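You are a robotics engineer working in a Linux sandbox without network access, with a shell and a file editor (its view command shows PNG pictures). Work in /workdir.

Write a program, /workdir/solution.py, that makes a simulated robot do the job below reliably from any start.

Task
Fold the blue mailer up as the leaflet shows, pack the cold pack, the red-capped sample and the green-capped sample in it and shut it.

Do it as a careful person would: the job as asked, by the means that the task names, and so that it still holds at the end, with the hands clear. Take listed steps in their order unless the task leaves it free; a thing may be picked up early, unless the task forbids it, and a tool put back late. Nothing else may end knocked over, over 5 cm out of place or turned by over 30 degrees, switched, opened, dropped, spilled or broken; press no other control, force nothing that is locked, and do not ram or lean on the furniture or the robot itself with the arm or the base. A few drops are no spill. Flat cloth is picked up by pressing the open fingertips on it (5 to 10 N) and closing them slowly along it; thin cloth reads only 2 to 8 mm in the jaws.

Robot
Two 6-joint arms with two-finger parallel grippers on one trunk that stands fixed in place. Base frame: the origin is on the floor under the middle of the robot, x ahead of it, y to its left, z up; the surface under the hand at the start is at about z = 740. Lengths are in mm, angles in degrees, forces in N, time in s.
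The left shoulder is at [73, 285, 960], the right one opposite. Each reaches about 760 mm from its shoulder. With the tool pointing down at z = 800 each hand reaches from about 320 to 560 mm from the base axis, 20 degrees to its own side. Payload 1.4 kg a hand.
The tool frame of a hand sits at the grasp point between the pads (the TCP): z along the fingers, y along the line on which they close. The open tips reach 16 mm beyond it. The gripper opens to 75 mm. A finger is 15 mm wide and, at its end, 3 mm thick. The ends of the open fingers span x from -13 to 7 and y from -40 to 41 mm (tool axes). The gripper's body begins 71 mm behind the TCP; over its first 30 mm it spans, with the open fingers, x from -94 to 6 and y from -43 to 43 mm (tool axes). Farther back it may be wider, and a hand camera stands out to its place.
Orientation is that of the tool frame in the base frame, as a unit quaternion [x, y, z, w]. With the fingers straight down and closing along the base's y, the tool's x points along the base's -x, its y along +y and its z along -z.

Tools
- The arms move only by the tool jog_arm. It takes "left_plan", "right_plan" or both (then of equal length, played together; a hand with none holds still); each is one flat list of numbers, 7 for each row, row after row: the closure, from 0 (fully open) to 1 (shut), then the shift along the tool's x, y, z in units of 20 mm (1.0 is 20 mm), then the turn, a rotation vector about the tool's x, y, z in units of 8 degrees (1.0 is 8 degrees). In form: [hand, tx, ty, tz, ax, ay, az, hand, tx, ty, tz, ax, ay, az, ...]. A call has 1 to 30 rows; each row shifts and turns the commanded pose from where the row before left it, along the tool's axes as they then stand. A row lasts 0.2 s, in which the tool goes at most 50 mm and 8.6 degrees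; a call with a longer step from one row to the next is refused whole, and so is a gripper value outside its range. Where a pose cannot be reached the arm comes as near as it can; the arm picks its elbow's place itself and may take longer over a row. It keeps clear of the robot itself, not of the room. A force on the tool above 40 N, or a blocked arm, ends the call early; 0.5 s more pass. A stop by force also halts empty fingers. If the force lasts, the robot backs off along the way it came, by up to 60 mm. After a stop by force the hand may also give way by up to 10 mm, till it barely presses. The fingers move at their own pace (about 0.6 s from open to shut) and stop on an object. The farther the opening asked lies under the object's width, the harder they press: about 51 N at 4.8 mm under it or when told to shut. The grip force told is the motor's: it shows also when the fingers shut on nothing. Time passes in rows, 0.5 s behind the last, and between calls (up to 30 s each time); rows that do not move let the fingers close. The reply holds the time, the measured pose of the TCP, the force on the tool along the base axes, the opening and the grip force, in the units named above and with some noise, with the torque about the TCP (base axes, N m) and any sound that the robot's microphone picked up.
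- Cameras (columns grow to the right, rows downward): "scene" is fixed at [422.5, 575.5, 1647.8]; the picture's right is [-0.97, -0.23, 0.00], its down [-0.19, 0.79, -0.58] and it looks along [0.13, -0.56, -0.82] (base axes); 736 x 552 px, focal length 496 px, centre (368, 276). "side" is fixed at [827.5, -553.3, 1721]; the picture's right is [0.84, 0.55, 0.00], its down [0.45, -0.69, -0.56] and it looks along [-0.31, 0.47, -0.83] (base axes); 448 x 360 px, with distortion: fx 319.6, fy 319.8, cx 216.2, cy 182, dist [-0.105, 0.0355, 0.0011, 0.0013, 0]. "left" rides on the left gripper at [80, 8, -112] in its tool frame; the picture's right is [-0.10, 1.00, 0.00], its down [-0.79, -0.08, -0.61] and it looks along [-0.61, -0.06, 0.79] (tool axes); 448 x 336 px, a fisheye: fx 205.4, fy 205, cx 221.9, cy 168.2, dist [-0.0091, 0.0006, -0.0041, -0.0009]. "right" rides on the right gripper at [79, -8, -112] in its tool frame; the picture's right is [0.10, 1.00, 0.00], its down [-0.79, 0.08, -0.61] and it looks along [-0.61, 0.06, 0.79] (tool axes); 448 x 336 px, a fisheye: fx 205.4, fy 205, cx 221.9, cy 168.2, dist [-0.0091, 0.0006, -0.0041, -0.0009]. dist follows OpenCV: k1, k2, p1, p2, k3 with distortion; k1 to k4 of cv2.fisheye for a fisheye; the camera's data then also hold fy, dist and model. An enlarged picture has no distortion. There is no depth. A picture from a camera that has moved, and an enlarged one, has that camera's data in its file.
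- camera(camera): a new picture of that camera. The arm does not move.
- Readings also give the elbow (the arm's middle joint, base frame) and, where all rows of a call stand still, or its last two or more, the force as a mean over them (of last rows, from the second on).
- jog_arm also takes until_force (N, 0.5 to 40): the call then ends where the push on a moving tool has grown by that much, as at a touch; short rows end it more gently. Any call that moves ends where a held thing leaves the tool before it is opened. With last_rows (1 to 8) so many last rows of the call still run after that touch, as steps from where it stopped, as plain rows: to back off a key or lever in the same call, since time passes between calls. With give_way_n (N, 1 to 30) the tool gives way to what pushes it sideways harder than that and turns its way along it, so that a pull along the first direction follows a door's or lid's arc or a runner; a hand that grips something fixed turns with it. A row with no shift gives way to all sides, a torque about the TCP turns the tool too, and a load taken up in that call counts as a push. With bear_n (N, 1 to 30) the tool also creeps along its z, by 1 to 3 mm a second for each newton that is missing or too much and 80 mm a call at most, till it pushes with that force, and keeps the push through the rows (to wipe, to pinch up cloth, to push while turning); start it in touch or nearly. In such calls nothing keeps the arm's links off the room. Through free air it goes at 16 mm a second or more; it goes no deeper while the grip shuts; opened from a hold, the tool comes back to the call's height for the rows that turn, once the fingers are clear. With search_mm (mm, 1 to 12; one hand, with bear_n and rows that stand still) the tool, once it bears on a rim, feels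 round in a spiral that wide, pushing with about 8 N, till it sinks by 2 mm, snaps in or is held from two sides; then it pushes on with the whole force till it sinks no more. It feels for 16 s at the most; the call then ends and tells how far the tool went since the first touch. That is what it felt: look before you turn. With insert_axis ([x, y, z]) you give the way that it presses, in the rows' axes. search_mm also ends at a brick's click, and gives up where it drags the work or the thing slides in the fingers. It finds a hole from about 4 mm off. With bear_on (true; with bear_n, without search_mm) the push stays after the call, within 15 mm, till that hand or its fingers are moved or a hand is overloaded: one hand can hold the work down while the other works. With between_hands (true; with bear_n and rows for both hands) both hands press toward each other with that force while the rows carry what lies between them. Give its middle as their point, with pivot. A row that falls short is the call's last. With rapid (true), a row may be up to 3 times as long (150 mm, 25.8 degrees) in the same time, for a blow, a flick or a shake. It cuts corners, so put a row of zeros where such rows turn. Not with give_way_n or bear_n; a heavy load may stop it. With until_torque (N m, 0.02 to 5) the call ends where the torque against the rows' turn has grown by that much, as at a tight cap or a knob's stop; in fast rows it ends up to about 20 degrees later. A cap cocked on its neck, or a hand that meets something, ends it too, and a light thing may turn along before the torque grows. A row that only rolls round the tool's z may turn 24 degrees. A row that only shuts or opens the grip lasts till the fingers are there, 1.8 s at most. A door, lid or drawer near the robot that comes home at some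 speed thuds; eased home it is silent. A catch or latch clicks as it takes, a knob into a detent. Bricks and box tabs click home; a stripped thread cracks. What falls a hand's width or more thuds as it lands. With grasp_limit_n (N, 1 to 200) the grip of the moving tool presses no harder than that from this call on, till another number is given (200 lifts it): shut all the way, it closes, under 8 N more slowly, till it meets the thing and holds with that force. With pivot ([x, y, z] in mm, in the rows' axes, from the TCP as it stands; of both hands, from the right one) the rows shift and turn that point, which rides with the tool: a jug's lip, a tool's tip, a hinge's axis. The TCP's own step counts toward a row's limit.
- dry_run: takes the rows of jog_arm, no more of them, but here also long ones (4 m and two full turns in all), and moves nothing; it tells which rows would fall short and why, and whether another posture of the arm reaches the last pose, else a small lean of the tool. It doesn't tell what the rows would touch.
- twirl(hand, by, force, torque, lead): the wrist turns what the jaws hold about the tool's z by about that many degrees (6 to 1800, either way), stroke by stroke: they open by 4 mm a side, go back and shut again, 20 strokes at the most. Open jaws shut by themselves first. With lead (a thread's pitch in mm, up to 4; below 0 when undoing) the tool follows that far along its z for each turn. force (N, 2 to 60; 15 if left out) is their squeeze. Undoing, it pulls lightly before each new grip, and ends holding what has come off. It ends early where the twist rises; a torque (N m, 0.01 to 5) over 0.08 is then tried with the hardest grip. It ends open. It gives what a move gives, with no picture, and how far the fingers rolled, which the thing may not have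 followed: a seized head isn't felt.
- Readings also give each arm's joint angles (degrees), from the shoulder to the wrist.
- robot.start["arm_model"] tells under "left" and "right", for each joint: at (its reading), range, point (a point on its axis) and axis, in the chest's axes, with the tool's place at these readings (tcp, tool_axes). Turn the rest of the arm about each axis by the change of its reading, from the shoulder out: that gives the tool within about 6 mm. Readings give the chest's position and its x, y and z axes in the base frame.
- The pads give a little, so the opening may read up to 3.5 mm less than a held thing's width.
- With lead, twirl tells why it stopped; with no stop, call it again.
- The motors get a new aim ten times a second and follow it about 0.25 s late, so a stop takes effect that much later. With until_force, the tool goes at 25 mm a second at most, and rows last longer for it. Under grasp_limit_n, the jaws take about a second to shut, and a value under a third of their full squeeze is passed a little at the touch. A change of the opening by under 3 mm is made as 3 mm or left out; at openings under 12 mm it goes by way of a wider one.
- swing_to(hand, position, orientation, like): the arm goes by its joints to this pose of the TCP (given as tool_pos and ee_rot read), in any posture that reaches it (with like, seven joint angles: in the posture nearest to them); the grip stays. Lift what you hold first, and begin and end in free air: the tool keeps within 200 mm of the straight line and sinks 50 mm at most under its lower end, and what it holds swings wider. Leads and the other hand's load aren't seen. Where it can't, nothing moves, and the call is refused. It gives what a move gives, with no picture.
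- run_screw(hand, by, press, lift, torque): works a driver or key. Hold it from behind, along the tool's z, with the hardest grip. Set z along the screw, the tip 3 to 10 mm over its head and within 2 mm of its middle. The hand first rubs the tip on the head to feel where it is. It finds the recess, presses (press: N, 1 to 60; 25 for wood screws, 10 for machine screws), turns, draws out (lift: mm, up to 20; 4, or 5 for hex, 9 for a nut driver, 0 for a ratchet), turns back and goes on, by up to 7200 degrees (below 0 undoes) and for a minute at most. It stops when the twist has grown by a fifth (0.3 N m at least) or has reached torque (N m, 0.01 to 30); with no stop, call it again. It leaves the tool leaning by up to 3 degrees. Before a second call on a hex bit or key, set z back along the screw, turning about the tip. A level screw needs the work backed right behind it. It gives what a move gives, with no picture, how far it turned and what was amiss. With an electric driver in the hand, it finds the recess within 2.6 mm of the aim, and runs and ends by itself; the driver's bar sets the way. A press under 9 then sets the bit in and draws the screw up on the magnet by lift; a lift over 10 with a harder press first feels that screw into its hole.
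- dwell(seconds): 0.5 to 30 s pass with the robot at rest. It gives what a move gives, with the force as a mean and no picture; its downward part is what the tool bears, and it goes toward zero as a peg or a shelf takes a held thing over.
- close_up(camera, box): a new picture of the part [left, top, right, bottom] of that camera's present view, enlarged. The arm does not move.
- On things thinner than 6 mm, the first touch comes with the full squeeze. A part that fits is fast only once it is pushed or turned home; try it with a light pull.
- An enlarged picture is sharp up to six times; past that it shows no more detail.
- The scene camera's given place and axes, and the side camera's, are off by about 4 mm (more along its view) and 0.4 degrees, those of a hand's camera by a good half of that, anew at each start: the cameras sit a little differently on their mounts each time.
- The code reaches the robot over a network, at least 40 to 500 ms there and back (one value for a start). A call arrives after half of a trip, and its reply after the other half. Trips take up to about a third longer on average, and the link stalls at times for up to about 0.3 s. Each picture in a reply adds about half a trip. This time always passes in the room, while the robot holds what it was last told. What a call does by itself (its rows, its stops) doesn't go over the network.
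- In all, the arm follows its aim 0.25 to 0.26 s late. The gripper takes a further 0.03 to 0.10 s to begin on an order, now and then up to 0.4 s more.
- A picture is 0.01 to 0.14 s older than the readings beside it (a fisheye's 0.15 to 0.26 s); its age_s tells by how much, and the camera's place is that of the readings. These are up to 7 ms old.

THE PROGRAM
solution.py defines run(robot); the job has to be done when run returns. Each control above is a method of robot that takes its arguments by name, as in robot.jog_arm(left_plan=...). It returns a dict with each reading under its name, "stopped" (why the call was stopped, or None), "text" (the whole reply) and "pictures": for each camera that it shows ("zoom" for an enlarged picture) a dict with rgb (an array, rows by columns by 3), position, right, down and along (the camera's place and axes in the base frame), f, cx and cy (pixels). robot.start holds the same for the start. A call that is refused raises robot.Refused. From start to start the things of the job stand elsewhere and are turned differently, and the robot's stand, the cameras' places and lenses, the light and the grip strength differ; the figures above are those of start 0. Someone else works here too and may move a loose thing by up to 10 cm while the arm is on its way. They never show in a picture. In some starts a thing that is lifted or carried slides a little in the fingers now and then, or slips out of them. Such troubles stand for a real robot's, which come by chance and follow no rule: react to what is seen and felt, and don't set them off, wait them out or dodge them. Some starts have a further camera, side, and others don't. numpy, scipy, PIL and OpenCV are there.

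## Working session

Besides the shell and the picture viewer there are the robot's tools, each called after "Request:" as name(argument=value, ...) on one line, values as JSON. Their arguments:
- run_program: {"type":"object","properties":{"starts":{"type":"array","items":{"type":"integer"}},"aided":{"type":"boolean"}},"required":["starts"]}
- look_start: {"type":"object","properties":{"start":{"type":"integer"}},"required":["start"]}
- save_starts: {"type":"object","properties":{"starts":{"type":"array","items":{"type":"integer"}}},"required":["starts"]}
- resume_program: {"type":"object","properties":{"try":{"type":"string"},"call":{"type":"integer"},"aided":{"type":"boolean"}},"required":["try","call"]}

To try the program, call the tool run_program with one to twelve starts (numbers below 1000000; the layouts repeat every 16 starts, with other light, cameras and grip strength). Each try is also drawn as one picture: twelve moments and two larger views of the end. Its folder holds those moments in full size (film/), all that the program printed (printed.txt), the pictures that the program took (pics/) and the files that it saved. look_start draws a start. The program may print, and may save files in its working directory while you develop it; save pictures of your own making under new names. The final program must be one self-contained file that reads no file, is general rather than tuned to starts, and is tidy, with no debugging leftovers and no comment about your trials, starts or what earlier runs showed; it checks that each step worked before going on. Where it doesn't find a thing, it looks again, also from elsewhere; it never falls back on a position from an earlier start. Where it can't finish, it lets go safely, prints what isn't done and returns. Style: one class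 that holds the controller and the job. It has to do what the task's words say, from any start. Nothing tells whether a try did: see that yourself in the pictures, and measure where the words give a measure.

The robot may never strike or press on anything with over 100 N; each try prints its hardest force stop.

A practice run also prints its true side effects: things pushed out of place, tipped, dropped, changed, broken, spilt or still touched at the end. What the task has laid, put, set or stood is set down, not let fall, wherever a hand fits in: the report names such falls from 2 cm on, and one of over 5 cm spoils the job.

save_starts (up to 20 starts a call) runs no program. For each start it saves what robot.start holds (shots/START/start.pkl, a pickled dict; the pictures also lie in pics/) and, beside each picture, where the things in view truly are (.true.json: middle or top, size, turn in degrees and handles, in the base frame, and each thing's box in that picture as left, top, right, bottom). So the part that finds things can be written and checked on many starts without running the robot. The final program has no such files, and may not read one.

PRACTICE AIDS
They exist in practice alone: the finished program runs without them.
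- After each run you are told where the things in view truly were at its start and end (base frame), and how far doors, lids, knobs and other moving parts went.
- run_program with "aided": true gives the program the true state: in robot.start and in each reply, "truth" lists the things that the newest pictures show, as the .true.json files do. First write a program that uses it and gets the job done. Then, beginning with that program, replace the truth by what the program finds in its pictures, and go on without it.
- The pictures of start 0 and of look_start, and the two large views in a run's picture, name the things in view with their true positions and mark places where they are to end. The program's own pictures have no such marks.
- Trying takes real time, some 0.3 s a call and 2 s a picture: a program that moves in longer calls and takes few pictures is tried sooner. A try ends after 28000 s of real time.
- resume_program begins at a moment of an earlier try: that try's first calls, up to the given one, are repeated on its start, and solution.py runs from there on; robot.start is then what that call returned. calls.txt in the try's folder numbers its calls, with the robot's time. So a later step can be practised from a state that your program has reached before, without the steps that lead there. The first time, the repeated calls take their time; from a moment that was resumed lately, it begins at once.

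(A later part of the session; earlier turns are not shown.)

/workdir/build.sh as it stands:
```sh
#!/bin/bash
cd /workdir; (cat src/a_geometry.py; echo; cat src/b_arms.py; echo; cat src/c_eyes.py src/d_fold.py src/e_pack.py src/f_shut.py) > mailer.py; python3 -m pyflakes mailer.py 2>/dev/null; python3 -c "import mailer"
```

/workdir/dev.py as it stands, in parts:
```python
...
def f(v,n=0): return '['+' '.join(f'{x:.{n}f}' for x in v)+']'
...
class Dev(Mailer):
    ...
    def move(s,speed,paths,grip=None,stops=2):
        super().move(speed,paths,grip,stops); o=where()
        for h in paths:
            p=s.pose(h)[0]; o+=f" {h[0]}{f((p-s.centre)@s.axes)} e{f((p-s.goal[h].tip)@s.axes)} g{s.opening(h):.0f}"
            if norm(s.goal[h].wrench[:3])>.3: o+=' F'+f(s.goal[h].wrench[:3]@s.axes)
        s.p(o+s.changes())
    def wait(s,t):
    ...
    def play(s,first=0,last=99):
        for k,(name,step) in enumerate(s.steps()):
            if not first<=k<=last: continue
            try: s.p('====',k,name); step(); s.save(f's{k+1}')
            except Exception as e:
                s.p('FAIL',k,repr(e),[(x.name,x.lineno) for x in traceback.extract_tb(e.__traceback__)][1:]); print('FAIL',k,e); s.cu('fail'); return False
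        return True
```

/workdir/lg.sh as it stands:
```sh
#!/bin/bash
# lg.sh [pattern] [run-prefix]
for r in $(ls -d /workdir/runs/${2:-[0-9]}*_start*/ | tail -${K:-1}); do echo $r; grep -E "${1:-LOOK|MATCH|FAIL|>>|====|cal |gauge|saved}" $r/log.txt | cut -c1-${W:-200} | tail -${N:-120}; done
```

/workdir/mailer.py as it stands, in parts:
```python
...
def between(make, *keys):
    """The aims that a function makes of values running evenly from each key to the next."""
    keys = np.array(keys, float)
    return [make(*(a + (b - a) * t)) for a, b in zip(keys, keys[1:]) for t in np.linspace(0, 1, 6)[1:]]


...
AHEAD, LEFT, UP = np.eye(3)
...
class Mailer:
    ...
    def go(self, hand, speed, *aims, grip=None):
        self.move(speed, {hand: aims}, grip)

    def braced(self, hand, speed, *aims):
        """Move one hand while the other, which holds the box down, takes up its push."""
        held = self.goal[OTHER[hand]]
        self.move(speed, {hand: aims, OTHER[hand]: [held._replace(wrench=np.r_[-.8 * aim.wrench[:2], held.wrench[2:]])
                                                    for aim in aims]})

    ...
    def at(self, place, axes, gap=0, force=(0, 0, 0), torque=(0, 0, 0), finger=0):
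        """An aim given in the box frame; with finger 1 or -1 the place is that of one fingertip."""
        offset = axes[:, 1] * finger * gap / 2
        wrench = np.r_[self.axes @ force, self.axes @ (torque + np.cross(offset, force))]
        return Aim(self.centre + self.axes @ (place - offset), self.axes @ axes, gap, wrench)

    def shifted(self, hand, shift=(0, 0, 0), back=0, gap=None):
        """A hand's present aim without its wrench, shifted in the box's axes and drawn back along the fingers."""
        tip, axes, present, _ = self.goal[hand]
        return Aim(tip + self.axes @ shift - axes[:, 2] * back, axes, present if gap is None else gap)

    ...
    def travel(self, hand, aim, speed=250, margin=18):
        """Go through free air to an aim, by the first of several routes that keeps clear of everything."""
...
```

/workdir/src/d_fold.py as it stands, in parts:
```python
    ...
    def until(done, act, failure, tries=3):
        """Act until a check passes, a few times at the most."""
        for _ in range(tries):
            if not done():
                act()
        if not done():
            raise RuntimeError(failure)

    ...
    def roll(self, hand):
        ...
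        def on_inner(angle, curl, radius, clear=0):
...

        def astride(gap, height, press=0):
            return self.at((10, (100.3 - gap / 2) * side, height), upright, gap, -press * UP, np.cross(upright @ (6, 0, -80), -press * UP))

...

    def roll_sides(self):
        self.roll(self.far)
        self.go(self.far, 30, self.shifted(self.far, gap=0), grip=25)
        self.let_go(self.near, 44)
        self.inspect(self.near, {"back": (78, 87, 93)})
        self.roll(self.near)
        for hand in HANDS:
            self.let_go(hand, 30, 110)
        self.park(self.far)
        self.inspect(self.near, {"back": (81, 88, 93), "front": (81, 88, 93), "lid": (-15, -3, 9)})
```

Request:
run_program(starts=[6], aided=true)

```text
start 6: the program ran to its end; ended at 617 s after 267 calls; force stops 0; side effects: lab box left back ear is still touched; lab box right side is still touched; lab box right inner is still touched; picture: runs/086_start6/film.png
truly, at the start (base frame, mm): blue mailer middle [399.0, 61.0, 741.0], turned -90.0 degrees; cold pack middle [406.0, 515.0, 748.0], turned 102.0 degrees; blue mailer inside top [403.0, 61.0, 743.0], turned -90.0 degrees; red-capped sample middle [334.0, -288.0, 748.0], turned -31.0 degrees; green-capped sample middle [502.0, -273.0, 748.0], turned -165.0 degrees; blue mailer left front ear middle [302.0, 184.0, 741.0], turned to -0.0 degrees (shut 90.0, open 0.0); blue mailer right front ear middle [302.0, -62.0, 741.0], turned to -0.0 degrees (shut 90.0, open 0.0); blue mailer front wall middle [301.0, 61.0, 741.0], turned to 0.0 degrees (shut 90.0, open 0.0); blue mailer left outer wall middle [399.0, 196.0, 741.0], turned to 0.0 degrees (shut 90.0, open 0.0); blue mailer left wall top middle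 [399.0, 236.0, 741.0], turned to 0.0 degrees (shut 90.0, open 0.0); blue mailer right outer wall middle [399.0, -74.0, 741.0], turned to 0.0 degrees (shut 90.0, open 0.0); blue mailer right wall top middle [399.0, -114.0, 741.0], turned to 0.0 degrees (shut 90.0, open 0.0); blue mailer left inner wall middle [399.0, 275.0, 741.0], turned to 0.0 degrees (shut 90.0, open 0.0); blue mailer right inner wall middle [399.0, -153.0, 741.0], turned to 0.0 degrees (shut 90.0, open 0.0); blue mailer left back ear middle [496.0, 184.0, 741.0], turned to 0.0 degrees (shut 90.0, open 0.0); blue mailer back wall middle [497.0, 61.0, 741.0], turned to -0.0 degrees (shut 90.0, open 0.0)
truly, at the end (base frame, mm): blue mailer middle [421.0, 66.0, 741.0], turned -93.0 degrees; cold pack middle [406.0, 515.0, 748.0], turned 102.0 degrees; blue mailer inside top [425.0, 66.0, 743.0], turned -93.0 degrees; red-capped sample middle [334.0, -288.0, 748.0], turned -31.0 degrees; green-capped sample middle [502.0, -273.0, 748.0], turned -165.0 degrees; blue mailer right outer wall middle [416.0, -32.0, 778.0], turned to 90.2 degrees (shut 90.0, open 0.0); blue mailer right inner wall middle [417.0, -25.0, 782.0], turned to 116.9 degrees (shut 90.0, open 0.0); blue mailer left back ear middle [460.0, 160.0, 778.0], turned to 89.7 degrees (shut 90.0, open 0.0); blue mailer right back ear middle [452.0, -30.0, 778.0], turned to 89.8 degrees (shut 90.0, open 0.0); blue mailer right front ear middle [380.0, -27.0, 779.0], turned to 89.8 degrees (shut 90.0, open 0.0); blue mailer right wall top middle [416.0, -28.0, 816.0], turned to 61.5 degrees (shut 90.0, open 0.0); blue mailer left outer wall middle [427.0, 192.0, 765.0], turned to 40.7 degrees (shut 90.0, open 0.0); blue mailer left front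 ear middle [389.0, 165.0, 779.0], turned to 85.8 degrees (shut 90.0, open 0.0); blue mailer left wall top middle [428.0, 223.0, 792.0], turned to 1.9 degrees (shut 90.0, open 0.0); blue mailer left lid wing middle [493.0, 178.0, 874.0], turned to 0.0 degrees (shut 90.0, open 0.0); blue mailer left inner wall middle [429.0, 247.0, 822.0], turned to 9.8 degrees (shut 90.0, open 0.0)
truly, parts that move: blue mailer left front ear turns from 90 (shut) to 0 (open) degrees: -0 at the start, -26 to 158.9 on the way, 85.8 at the end; blue mailer right front ear turns from 90 (shut) to 0 (open) degrees: -0 at the start, -23.4 to 157.2 on the way, 89.8 at the end; blue mailer front wall turns from 90 (shut) to 0 (open) degrees: 0 at the start, 0 to 145.1 on the way, 85.4 at the end; blue mailer left outer wall turns from 90 (shut) to 0 (open) degrees: 0 at the start, 0 to 82.6 on the way, 40.7 at the end; blue mailer left wall top turns from 90 (shut) to 0 (open) degrees: 0 at the start, -1.7 to 14.9 on the way, 1.9 at the end; blue mailer right outer wall turns from 90 (shut) to 0 (open) degrees: 0 at the start, 0 to 90.4 on the way, 90.2 at the end; blue mailer right wall top turns from 90 (shut) to 0 (open) degrees: 0 at the start, -0.1 to 69.3 on the way, 61.5 at the end; blue mailer left inner wall turns from 90 (shut) to 0 (open) degrees: 0 at the start, -1.5 to 53.2 on the way, 9.8 at the end
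FAIL 6 an inner wall does not click into its slots
```

```bash
cd /workdir; ./lg.sh
```

```text
/workdir/runs/086_start6/
0 ==== 0 find the mailer and the things
12 cal [1, 0] 0.01 [402.6  56.8 740. ] 0.3
23 cal [4, 0] 0.52 [390.  63. 740.] 0.7
62 cal [12, 0] 0.61 [390.3  63.1 740. ] 0.6
65 cal [12, 1] 0.59 [394.7  67.3 740. ] 1.4
77 cal [12, 4] 0.63 [395.6  67.9 740. ] 1.7
119 cal [12, 12] 0.70 [394.9  66.8 740. ] 1.6
119 gauge [-4.   5.8  0. ] 1.6
123 MATCH survey/find col 0.68 [389 521] 102 d[-1 0] -2
128 MATCH survey/find red 0.75 [341 -287] 330 d[1 -3] -1
129 MATCH survey/find gre 0.83 [505 -265] 198 d[-2 -0] 1
129 saved s1 62
129 ==== 1 slide the blank into reach
129 LOOK slide/look 0.93 0.1s d[0.2 -0.8] 0.0 
150 LOOK slide/draw/look 0.96 0.1s d[1.1 -0.9] 0.1 
150 saved s2 74
150 ==== 2 raise the front wall
195 LOOK raise_front/start_front/look 0.85 0.5s d[-0.2 -1.3] -0.1 F 21/22 lfe 47/46
216 LOOK raise_front/flatten_ear/look 0.88 0.4s d[-0.2 -1.1] -0.1 F 16/17 lfe 11/11
248 LOOK push/push_front/look 0.79 0.4s d[-0.6 -0.4] -0.6 F 75/85 rfe 0/-10
248 saved s3 111
248 ==== 3 fold the ears
281 LOOK fold_front_ear/push/look 0.87 0.6s d[-0.7 -0.5] -0.4 F 75/73 lfe 81/86
327 LOOK fold_back_ear/flip/look 0.82 0.5s d[-0.2 -0.8] -0.2 lbe 92/90
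376 LOOK fold_back_ear/flip/look 0.90 0.5s d[0.6 0.5] 0.1 lbe 90/69 rbe 92/91
409 LOOK fold_front_ear/push/look 0.91 0.6s d[0.5 0.2] 0.2 F 70/69 lbe 69/52 rfe 94/91
409 saved s4 175
409 ==== 4 raise the side walls
456 LOOK raise_side/lift/look 0.77 0.5s d[0.3 0.6] -0.2 lbe 52/72 ro 41/42 ri 15/11
476 LOOK nudge/push_front/look 0.71 0.4s d[1.2 0.7] -0.1 F 88/86
528 LOOK raise_side/lift/look 0.77 0.6s d[0.5 -1.4] -0.3 lo 41/42 li 12/10
528 saved s5 222
528 ==== 5 raise the back wall
549 LOOK raise_back/turn_to/look 0.58 0.4s d[-0.1 1.9] -1.3 B 49/50 lid 1/-0 lbe 72/90
562 LOOK raise_back/look 0.84 0.3s d[0.0 -1.0] 0.2 B 50/50?
580 LOOK raise_back/turn_to/look 0.76 0.4s d[-0.8 -0.5] -0.4 B 87/88 lid 0/-0
580 saved s6 249
580 ==== 6 roll the inner walls
598 >> stopped in row 2 (right hand): the held thing left the tool; the commanded pose is now the measured one
601 >> stopped in row 1 (right hand): the held thing left the tool; the commanded pose is now the measured one
604 >> stopped in row 1 (right hand): the held thing left the tool; the commanded pose is now the measured one
617 FAIL 6 RuntimeError('an inner wall does not click into its slots') [('roll_sides', 1070), ('roll', 1067)]
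```

```bash
cd /workdir && sed -n '/==== 5/,$p' runs/086*/log.txt | cut -c1-200; grep -v '^left \[\|^right \[\|near' runs/067_start6/log.txt | sed 's/\[ */[/g; s/  */ /g' | cut -c1-200 | head -20; grep -v '^left \[\|^right \[\|near' runs/065_start6/log.txt | sed 's/\[ */[/g; s/  */ /g' | cut -c1-200 | head -12
```

```text
528 ==== 5 raise the back wall
532 travel/lift_off r[-1 -12 16] e[-1 0 -1] g0
537 park/travel r[-30 -291 139] e[-0 0 -1] g0
541 take_back_ear/travel l[102 94 79] e[3 -1 1] g42
542 raise_back/take_back_ear l[102 93 37] e[1 -2 3] g42
543 take_back_ear/pinch l[101 94 35] e[-0 -1 2] g2 lbe=90
545 wait 0.6 [2.2 0.0]
549 raise_back/turn_to l[60 95 51] e[-3 -0 -2] g2 F[0 0 -5] B=50
549 LOOK raise_back/turn_to/look 0.58 0.4s d[-0.1 1.9] -1.3 B 49/50 lid 1/-0 lbe 72/90
554 take_back_ear/travel r[45 -95 97] e[-1 -0 0] g44
555 pass_to/take_back_ear r[57 -96 54] e[-2 -1 -0] g44
557 take_back_ear/pinch r[57 -95 54] e[-2 -0 0] g2
558 wait 0.6 [2.2 2.2]
559 raise_back/pass_to r[57 -96 53] e[-1 -1 -1] g2 F[0 0 -5] l[62 96 53] e[-2 1 -0] g2
562 pass_to/let_go l[26 95 78] e[-1 0 -1] g44
562 LOOK raise_back/look 0.84 0.3s d[0.0 -1.0] 0.2 B 50/50?
566 take_back_ear/travel l[67 94 106] e[1 -1 2] g44
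568 pass_to/take_back_ear l[73 94 61] e[-1 -1 2] g44
569 take_back_ear/pinch l[72 94 59] e[-2 -1 -0] g2
570 wait 0.6 [2.2 2.2]
571 raise_back/pass_to l[72 95 58] e[-1 0 -1] g2 F[0 0 -5] r[57 -95 54] e[-2 -0 1] g2
574 pass_to/let_go r[44 -95 94] e[-2 -0 -3] g44
578 park/travel r[-35 -291 138] e[-3 0 -2] g44
580 raise_back/turn_to l[32 96 52] e[-3 1 -3] g2 F[0 0 -5] B=87
580 LOOK raise_back/turn_to/look 0.76 0.4s d[-0.8 -0.5] -0.4 B 87/88 lid 0/-0
580 saved s6 249
580 ==== 6 roll the inner walls
585 roll/travel r[7 -205 64] e[-3 -0 -1] g29
589 roll_sides/roll r[7 -96 97] e[-3 4 2] g61 F[-0 2 -1] l[33 94 51] e[-4 -0 -3] g2 F[0 -1 -5] lt=2 ro=90 rt=9 ri=27
595 roll_sides/roll r[9 -78 22] e[-1 2 2] g42 F[0 2 -1] l[32 94 51] e[-4 -1 -3] g2 F[-0 -2 -5] rt=14 ri=134
596 roll_sides/roll r[12 -80 20] e[2 0 10] g39 rt=16 ri=136
598 >> stopped in row 2 (right hand): the held thing left the tool; the commanded pose is now the measured one
600 roll_sides/roll l[33 95 51] e[-3 1 -3] g2 F[-0 -2 -5] r[13 -86 20] e[3 2 10] g25 rt=34 ri=130 box[420 67 741 -3 0]
600 roll_sides/roll r[13 -86 20] e[3 2 10] g25
601 >> stopped in row 1 (right hand): the held thing left the tool; the commanded pose is now the measured one
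602 roll_sides/roll l[33 96 51] e[-3 1 -3] g2 F[-0 -2 -5] r[14 -89 19] e[4 2 9] g18 rt=44 ri=126
602 roll_sides/roll r[14 -89 19] e[4 2 9] g18
604 >> stopped in row 1 (right hand): the held thing left the tool; the commanded pose is now the measured one
606 roll_sides/roll l[33 95 51] e[-3 0 -3] g2 F[-0 -2 -5] r[14 -90 19] e[4 2 9] g15 rt=54 ri=120
606 roll_sides/roll r[14 -90 19] e[4 2 9] g15
607 roll_sides/roll r[15 -93 18] e[5 2 8] g11 rt=57
608 roll_sides/roll r[14 -94 17] e[4 1 2] g11 F[0 0 -10]
610 roll_sides/roll r[14 -95 16] e[4 -0 1] g10 F[0 0 -18] rt=59
611 roll_sides/roll r[11 -98 13] e[1 -4 -2] g10 F[0 0 -24] rt=69 ri=110
612 roll_sides/roll r[10 -100 9] e[-0 -6 -6] g10 F[0 0 -28]
613 roll_sides/roll r[10 -101 8] e[-0 -7 -7] g10 F[0 0 -32]
617 roll_sides/roll r[12 -93 24] e[2 1 -1] g10 rt=62 ri=117
617 FAIL 6 RuntimeError('an inner wall does not click into its slots') [('roll_sides', 1070), ('roll', 1067)]
471 low 11.1 r[16.9 -91.8 22.2] e[6.8 3.4 7.2] F[1.6 0.9 -4.8] B=82 rt=56 box[406 71 741] 2 t0
474 10 [2.7, 2.2, 11.0] 10.7 1.7 r[14.4 -95.3 15.6] e[4.4 -0.2 0.6] F[0.7 -0.2 -9.1] rt=59 ri=119 box[405 69 742] 2 t0
477 18 [0.9, 0.9, 17.5] 10.4 0.1 r[14. -96.9 14. ] e[4. -1.8 -1. ] F[1. -0.4 -13.9] rt=64 ri=114 box[405 69 742] 2 t0
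479 24 [-0.4, -1.1, 23.5] 10.4 0.1 r[11.6 -99.6 11.3] e[1.7 -4.6 -3.7] F[1.6 -0.6 -18.2] rt=69 ri=110 box[405 68 742] 2 t0
 >> 481.6 heard: click, click
482 28 [2.1, 1.5, 25.8] 10.4 0.1 r[10.8 -101.9 8.4] e[1. -6.9 -6.6] F[1.3 -0.8 -19.8] rt=80 ri=100 box[405 68 743] 2 t1
484 32 [3.0, 1.6, 26.0] 10.4 0.0 r[9. -103.2 4.1] e[-0.8 -8.2 -10.9] F[1.3 -1.2 -22. ] F=88 B=84 rt=89 ri=92 box[405 68 743] 2 t1
491 open 30.3 B=86 box[404 67 741] 1 t0
453 outer up l[31.8 95.1 49.6] e[-8.8 3.2 -5.2] F[-1.9 -0.9 0.1] r[6.2 -96.4 95.7] e[-3.9 3.5 0.3] F[1.4 2.5 -3. ] ro=90 rt=12 ri=26 box[399 67 741] 1 t0
456 [45. 45. 48.] gap 62.5 r[6.4 -74.2 64. ] e[-3.6 -1.4 -3.2] F[1.7 3.8 -7. ] rt=28 ri=67 box[399 67 741] 1 t0
459 [68. 68. 48.] gap 42.5 r[6.8 -78.6 35.6] e[-3.2 -0.1 -3. ] F[1.1 2.3 -4.4] rt=23 ri=116 box[399 69 741] 1 t0
460 [80. 80. 48.] gap 25.9 r[6.7 -84. 29.1] e[-3.4 2.5 -0.7] F[0.6 1.4 -1.5] rt=26 ri=132 box[399 70 742] 0 t0
464 clamped 8.1 l[31.9 95.4 49.5] e[-8.8 3.5 -5.3] F[-2.2 -0.8 0.3] r[10.5 -95.3 27.5] e[0.5 -0.6 1. ] F[0.1 0.1 -0.2] rt=58 ri=122 box[400 68 742] 1 t0
467 left off l[-6.3 95.9 94.9] e[-1.3 2.4 1.2] F[-5.4 0.8 6.4] r[10.7 -95.3 27.5] e[0.7 -0.6 1. ] F[0.2 0.2 -0.7] box[400 68 742] 1 t0
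479 outer up l[3.2 97.7 94.1] e[-6.7 -2.5 -1.3] F[4.3 -5.1 -5.7] r[11.2 -88.6 27.9] e[0.9 6.1 1.4] F[0.4 1.5 -0.2] lfe=90 lbe=90 lo=90 lt=27 li=14 box[400 75 743] 2 t1
482 [45. 45. 48.] gap 61.4 l[2.3 76. 60.9] e[-7.8 2.9 -6.3] F[5.1 -6.1 -11.3] lt=73 li=22 box[400 70 742] 2 t0
484 [68. 68. 48.] gap 44.4 l[5.6 79.6 37.4] e[-4.4 0.9 -1.1] F[5.3 -4.5 -11.6] lt=93 rt=59 li=42 ri=120 box[401 69 741] 2 t0
486 [80. 80. 48.] gap 26.6 l[7.1 86.7 30.5] e[-2.9 -0. 0.7] F[1.7 -2.1 -4. ] li=66 box[402 68 741] 2 t0
489 clamped 21.5 l[9.6 90.1 30.3] e[-0.3 -4.6 3.8] F[-0.5 1.3 1.8] r[11.6 -93.3 27.3] e[1.3 1.4 0.8] F[0.5 2.1 -1. ] li=72 box[403 68 741] 1 t0
493 open lo=89 lt=87 li=61 box[403 70 742] 1 t0
```

```bash
cd /workdir && python3 - <<'E'
p='/workdir/src/d_fold.py'; s=open(p).read()
a=s.index("        def astride(gap, height, press=0):"); b=s.index("    def roll_sides")
s=s[:a]+'''        def astride(height, gap, press=0):
            return self.at((10, (100.3 - max(gap, 11) / 2) * side, height), upright, gap, -press * UP,
                           np.cross(upright @ (6, 0, -80), -press * UP))

        def latch():
            for gap in (26, 15):
                self.go(hand, 30, astride(10, gap), grip=200)
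            self.go(hand, 30, astride(14, 13, 10))
            self.go(hand, 30, astride(14, 0, 10), grip=6)
            for press in (10, 18, 24, 30, 35, 40):
                self.go(hand, 30, astride(14, 0, press))
                if "click" in self.sounds:
                    break
            self.go(hand, 30, astride(14, 0))

        self.travel(hand, on_inner(start, bent, 40, 14))
        self.braced(hand, 50, *(on_inner(a, np.interp(a, (start, 90), (bent, 30)), 40) for a in np.linspace(start, 90, 8)))
        self.braced(hand, 30, *between(on_inner, (90, 30, 40), (90, 90, 48), (90, 136, 52), (90, 150, 62)))
        self.go(hand, 30, astride(10, 40))
        self.sounds = ""
        self.folds.update({outer: 90, top: 90, inner: 90})
        self.until(lambda: "click" in self.sounds, latch, "an inner wall does not click into its slots")

'''+s[b:]
s=s.replace("self.go(self.far, 30, self.shifted(self.far, gap=0), grip=25)","self.go(self.far, 30, self.shifted(self.far), grip=25)")
open(p,'w').write(s)
p='/workdir/dev.py'; s=open(p).read()
s=s.replace("""o+=' F'+f(s.goal[h].wrench[:3]@s.axes)""","""o+=' F'+f(s.goal[h].wrench[:3]@s.axes)
            if norm(s.goal[h].wrench[:3])>17: o+=' N'+f(s.now[h+'_force'])""")
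open(p,'w').write(s)
E
./build.sh; cat > go.sh <<'E'
#!/bin/bash
# go.sh RUN STEP [last] [trust] -> writes solution.py resuming from saved state
r=$(ls -d /workdir/runs/$1_start*/); cat > /workdir/solution.py <<X
import sys; sys.path.insert(0,'/workdir')
from dev import *
def run(robot):
    s=Dev(robot,'${r}s$2.pkl'); s.trust=${4:-True}
    s.play($2,${3:-99})
X
grep "saved s$2 " $r/log.txt; tail -1 $r/calls.txt
E
chmod +x go.sh; ./go.sh 086 6; sed -n 248,251p runs/086*/calls.txt | cut -c1-100
```

```text
580 saved s6 249
267 617.0 s close_up
248 580.6 s camera
249 580.9 s camera
250 585.4 s jog_arm
251 589.2 s jog_arm
```

Request:
resume_program(try="086_start6", call=249, aided=true)

```text
start 6: the program ran to its end; ended at 618 s after 18 calls; force stops 0; side effects: lab box left back ear is still touched; lab box right side is still touched; lab box right inner is still touched; lab box right roll is still touched; picture: runs/087_start6/film.png
truly, at the start (base frame, mm): blue mailer middle [399.0, 61.0, 741.0], turned -90.0 degrees; cold pack middle [406.0, 515.0, 748.0], turned 102.0 degrees; blue mailer inside top [403.0, 61.0, 743.0], turned -90.0 degrees; red-capped sample middle [334.0, -288.0, 748.0], turned -31.0 degrees; green-capped sample middle [502.0, -273.0, 748.0], turned -165.0 degrees; blue mailer left front ear middle [302.0, 184.0, 741.0], turned to -0.0 degrees (shut 90.0, open 0.0); blue mailer right front ear middle [302.0, -62.0, 741.0], turned to -0.0 degrees (shut 90.0, open 0.0); blue mailer front wall middle [301.0, 61.0, 741.0], turned to 0.0 degrees (shut 90.0, open 0.0); blue mailer left outer wall middle [399.0, 196.0, 741.0], turned to 0.0 degrees (shut 90.0, open 0.0); blue mailer left wall top middle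 [399.0, 236.0, 741.0], turned to 0.0 degrees (shut 90.0, open 0.0); blue mailer right outer wall middle [399.0, -74.0, 741.0], turned to 0.0 degrees (shut 90.0, open 0.0); blue mailer right wall top middle [399.0, -114.0, 741.0], turned to 0.0 degrees (shut 90.0, open 0.0); blue mailer left inner wall middle [399.0, 275.0, 741.0], turned to 0.0 degrees (shut 90.0, open 0.0); blue mailer right inner wall middle [399.0, -153.0, 741.0], turned to 0.0 degrees (shut 90.0, open 0.0); blue mailer left back ear middle [496.0, 184.0, 741.0], turned to 0.0 degrees (shut 90.0, open 0.0); blue mailer back wall middle [497.0, 61.0, 741.0], turned to -0.0 degrees (shut 90.0, open 0.0)
truly, at the end (base frame, mm): blue mailer middle [423.0, 67.0, 742.0], turned -93.0 degrees; cold pack middle [406.0, 515.0, 748.0], turned 102.0 degrees; blue mailer inside top [427.0, 67.0, 744.0], turned -93.0 degrees; red-capped sample middle [334.0, -288.0, 748.0], turned -31.0 degrees; green-capped sample middle [502.0, -273.0, 748.0], turned -165.0 degrees; blue mailer right outer wall middle [418.0, -31.0, 779.0], turned to 89.7 degrees (shut 90.0, open 0.0); blue mailer right inner wall middle [418.0, -25.0, 779.0], turned to 94.2 degrees (shut 90.0, open 0.0); blue mailer left back ear middle [462.0, 160.0, 779.0], turned to 90.0 degrees (shut 90.0, open 0.0); blue mailer right back ear middle [453.0, -30.0, 778.0], turned to 89.5 degrees (shut 90.0, open 0.0); blue mailer right front ear middle [383.0, -26.0, 778.0], turned to 89.5 degrees (shut 90.0, open 0.0); blue mailer right wall top middle [418.0, -28.0, 815.0], turned to 86.1 degrees (shut 90.0, open 0.0); blue mailer left outer wall middle [429.0, 193.0, 767.0], turned to 40.7 degrees (shut 90.0, open 0.0); blue mailer left front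 ear middle [392.0, 166.0, 779.0], turned to 85.8 degrees (shut 90.0, open 0.0); blue mailer left wall top middle [430.0, 223.0, 793.0], turned to 1.9 degrees (shut 90.0, open 0.0); blue mailer left lid wing middle [493.0, 178.0, 876.0], turned to 0.0 degrees (shut 90.0, open 0.0); blue mailer left inner wall middle [431.0, 247.0, 824.0], turned to 9.8 degrees (shut 90.0, open 0.0)
truly, parts that move: blue mailer left front ear turns from 90 (shut) to 0 (open) degrees: -0 at the start, -26 to 158.9 on the way, 85.8 at the end; blue mailer right front ear turns from 90 (shut) to 0 (open) degrees: -0 at the start, -23.4 to 157.2 on the way, 89.5 at the end; blue mailer front wall turns from 90 (shut) to 0 (open) degrees: 0 at the start, 0 to 145.1 on the way, 85.4 at the end; blue mailer left outer wall turns from 90 (shut) to 0 (open) degrees: 0 at the start, 0 to 82.6 on the way, 40.7 at the end; blue mailer left wall top turns from 90 (shut) to 0 (open) degrees: 0 at the start, -1.7 to 14.9 on the way, 1.9 at the end; blue mailer right outer wall turns from 90 (shut) to 0 (open) degrees: 0 at the start, 0 to 90.4 on the way, 89.7 at the end; blue mailer right wall top turns from 90 (shut) to 0 (open) degrees: 0 at the start, -0.1 to 86.1 on the way, 86.1 at the end; blue mailer left inner wall turns from 90 (shut) to 0 (open) degrees: 0 at the start, -1.5 to 53.2 on the way, 9.8 at the end
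FAIL 6 the arms were stopped in row 16 (right hand): the arm was blocked; the commanded pose is now the measured one
```

```bash
cd /workdir; sed -n '/==== 6/,/==== 7/p' runs/087*/log.txt | cut -c1-170 | grep -v travel; ./lg.sh | sed -n '/==== 7/,$p'
```

```text
580 ==== 6 roll the inner walls
589 roll_sides/roll r[6 -97 97] e[-4 4 1] g60 F[-0 2 -1] l[33 94 51] e[-4 -0 -3] g2 F[0 -1 -5] lt=2 ro=90 rt=10 ri=27
595 roll_sides/roll r[8 -78 22] e[-2 1 1] g41 F[0 2 -1] l[32 95 51] e[-4 -0 -3] g2 F[-0 -2 -5] rt=14 ri=135 box[420 67 741 -3 0]
596 roll_sides/roll r[12 -80 20] e[2 0 10] g40 rt=18
598 >> stopped in row 2 (right hand): the held thing left the tool; the commanded pose is now the measured one
599 roll/latch l[33 95 51] e[-3 1 -3] g2 F[-0 -2 -5] r[13 -85 20] e[3 2 10] g25 rt=34 ri=130
599 roll/latch r[13 -85 20] e[3 2 10] g25
601 roll/latch r[13 -90 19] e[3 3 9] g16 rt=48 ri=125
602 roll/latch r[13 -92 18] e[3 1 4] g12 F[0 0 -10] rt=54 ri=122
603 roll/latch r[13 -94 17] e[3 1 3] g9 F[0 0 -10] rt=58
604 roll/latch r[13 -94 17] e[3 1 3] g9 F[0 0 -10] rt=59 ri=120
605 roll/latch r[13 -95 16] e[3 -0 2] g9 F[0 0 -18] N[1 2 19]
607 roll/latch r[11 -98 13] e[1 -3 -1] g9 F[0 0 -24] N[0 1 24] rt=62 ri=118
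608 roll/latch r[8 -100 8] e[-2 -5 -6] g9 F[0 0 -30] N[1 1 28] rt=67 ri=113
609 roll/latch r[9 -102 7] e[-1 -7 -7] g9 F[0 0 -35] N[2 4 31] rt=73 ri=107
610 >> heard: click, click
610 >> stopped in row 2 (right hand): the arm was blocked; the commanded pose is now the measured one
614 >> stopped in row 16 (right hand): the arm was blocked; the commanded pose is now the measured one
618 >> stopped in row 16 (right hand): the arm was blocked; the commanded pose is now the measured one
618 FAIL 6 RuntimeError('the arms were stopped in row 16 (right hand): the arm was blocked; the commanded pose is now the measured one') [('roll_sides', 1075), ('roll', 1
```

```bash
cd /workdir && ls && wc -l src/*.py dev.py && cat build.sh go.sh lg.sh
```

```text
Fingers thicken OUTWARD (23 at base); racks cross the middle. In-box hand centre |y|<=38. Wings go down at y=+-71..88 -> keep items within |y|<=62: 2+1 stack. Tuck window 104..113.6 (stop = wings' front edges). Box+items only ~2.2N: every lid op needs holder or self-balanced force. Side posture roll=-90 (camera down, blade up) has good reach at rise 30-45.
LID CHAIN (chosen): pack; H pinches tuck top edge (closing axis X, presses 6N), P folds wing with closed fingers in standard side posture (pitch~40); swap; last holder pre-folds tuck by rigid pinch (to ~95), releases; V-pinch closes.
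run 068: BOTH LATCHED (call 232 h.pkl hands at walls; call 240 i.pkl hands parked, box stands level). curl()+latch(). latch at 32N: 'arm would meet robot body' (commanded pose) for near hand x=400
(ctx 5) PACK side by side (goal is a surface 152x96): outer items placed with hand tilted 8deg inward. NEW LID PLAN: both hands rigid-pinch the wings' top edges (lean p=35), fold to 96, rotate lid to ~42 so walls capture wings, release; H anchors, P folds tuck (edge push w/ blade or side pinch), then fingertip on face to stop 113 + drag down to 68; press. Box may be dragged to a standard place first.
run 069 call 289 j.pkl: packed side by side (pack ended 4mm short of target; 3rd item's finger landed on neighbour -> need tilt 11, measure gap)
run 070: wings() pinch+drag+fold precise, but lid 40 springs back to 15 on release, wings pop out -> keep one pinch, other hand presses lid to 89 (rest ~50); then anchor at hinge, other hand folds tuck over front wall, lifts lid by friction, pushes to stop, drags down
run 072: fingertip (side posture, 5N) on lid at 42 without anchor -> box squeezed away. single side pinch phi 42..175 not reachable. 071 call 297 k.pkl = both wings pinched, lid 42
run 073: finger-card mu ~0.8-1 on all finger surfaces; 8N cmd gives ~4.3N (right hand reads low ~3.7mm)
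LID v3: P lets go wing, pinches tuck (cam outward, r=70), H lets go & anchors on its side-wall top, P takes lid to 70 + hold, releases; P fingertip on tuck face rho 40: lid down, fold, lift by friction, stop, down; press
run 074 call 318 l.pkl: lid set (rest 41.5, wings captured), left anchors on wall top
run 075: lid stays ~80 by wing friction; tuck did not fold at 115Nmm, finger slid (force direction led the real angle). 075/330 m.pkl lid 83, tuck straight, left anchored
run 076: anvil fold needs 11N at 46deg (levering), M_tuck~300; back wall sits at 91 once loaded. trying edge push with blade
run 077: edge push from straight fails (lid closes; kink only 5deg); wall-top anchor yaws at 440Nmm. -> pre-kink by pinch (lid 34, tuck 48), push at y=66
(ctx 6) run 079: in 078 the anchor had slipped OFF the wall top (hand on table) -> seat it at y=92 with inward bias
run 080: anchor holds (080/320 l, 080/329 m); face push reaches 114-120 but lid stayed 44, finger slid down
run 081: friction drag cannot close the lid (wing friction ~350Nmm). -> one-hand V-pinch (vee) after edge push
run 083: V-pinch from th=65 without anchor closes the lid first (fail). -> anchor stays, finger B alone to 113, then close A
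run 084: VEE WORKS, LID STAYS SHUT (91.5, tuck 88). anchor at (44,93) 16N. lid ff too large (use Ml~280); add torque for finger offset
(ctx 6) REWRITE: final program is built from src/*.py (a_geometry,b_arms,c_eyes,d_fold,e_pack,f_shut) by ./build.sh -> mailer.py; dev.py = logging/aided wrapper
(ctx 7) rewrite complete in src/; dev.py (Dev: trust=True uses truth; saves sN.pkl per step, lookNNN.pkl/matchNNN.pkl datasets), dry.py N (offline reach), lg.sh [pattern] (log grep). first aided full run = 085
__pycache__
build.sh
calls.sh
core.py
ctl.py
dev.py
dry.py
e1.py
fing.py
fitfk.py
geo.py
geo0.py
go.sh
id1.py
id2.py
id3.py
id4.py
id5.py
id6.py
ik1.py
job.py
kin.py
last.sh
lg.sh
lib0.py
log.txt
mailer.py
mont.py
old
pics
rect.py
runs
shots
solution.py
src
start0
t1.py
t10.py
t2.py
t3.py
t4.py
t5.py
t6.py
t7.py
t8.py
t9.py
u1.py
u2.py
u3.py
u4.py
vis0.py
  309 src/a_geometry.py
  239 src/b_arms.py
  200 src/c_eyes.py
  333 src/d_fold.py
  129 src/e_pack.py
  171 src/f_shut.py
  100 dev.py
 1481 total
#!/bin/bash
cd /workdir; (cat src/a_geometry.py; echo; cat src/b_arms.py; echo; cat src/c_eyes.py src/d_fold.py src/e_pack.py src/f_shut.py) > mailer.py; python3 -m pyflakes mailer.py 2>/dev/null; python3 -c "import mailer"
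#!/bin/bash
# go.sh RUN STEP [last] [trust] -> writes solution.py resuming from saved state
r=$(ls -d /workdir/runs/$1_start*/); cat > /workdir/solution.py <<X
import sys; sys.path.insert(0,'/workdir')
from dev import *
def run(robot):
    s=Dev(robot,'${r}s$2.pkl'); s.trust=${4:-True}
    s.play($2,${3:-99})
X
grep "saved s$2 " $r/log.txt; tail -1 $r/calls.txt
#!/bin/bash
# lg.sh [pattern] [run-prefix]
for r in $(ls -d /workdir/runs/${2:-[0-9]}*_start*/ | tail -${K:-1}); do echo $r; grep -E "${1:-LOOK|MATCH|FAIL|>>|====|cal |gauge|saved}" $r/log.txt | cut -c1-${W:-200} | tail -${N:-120}; done
```

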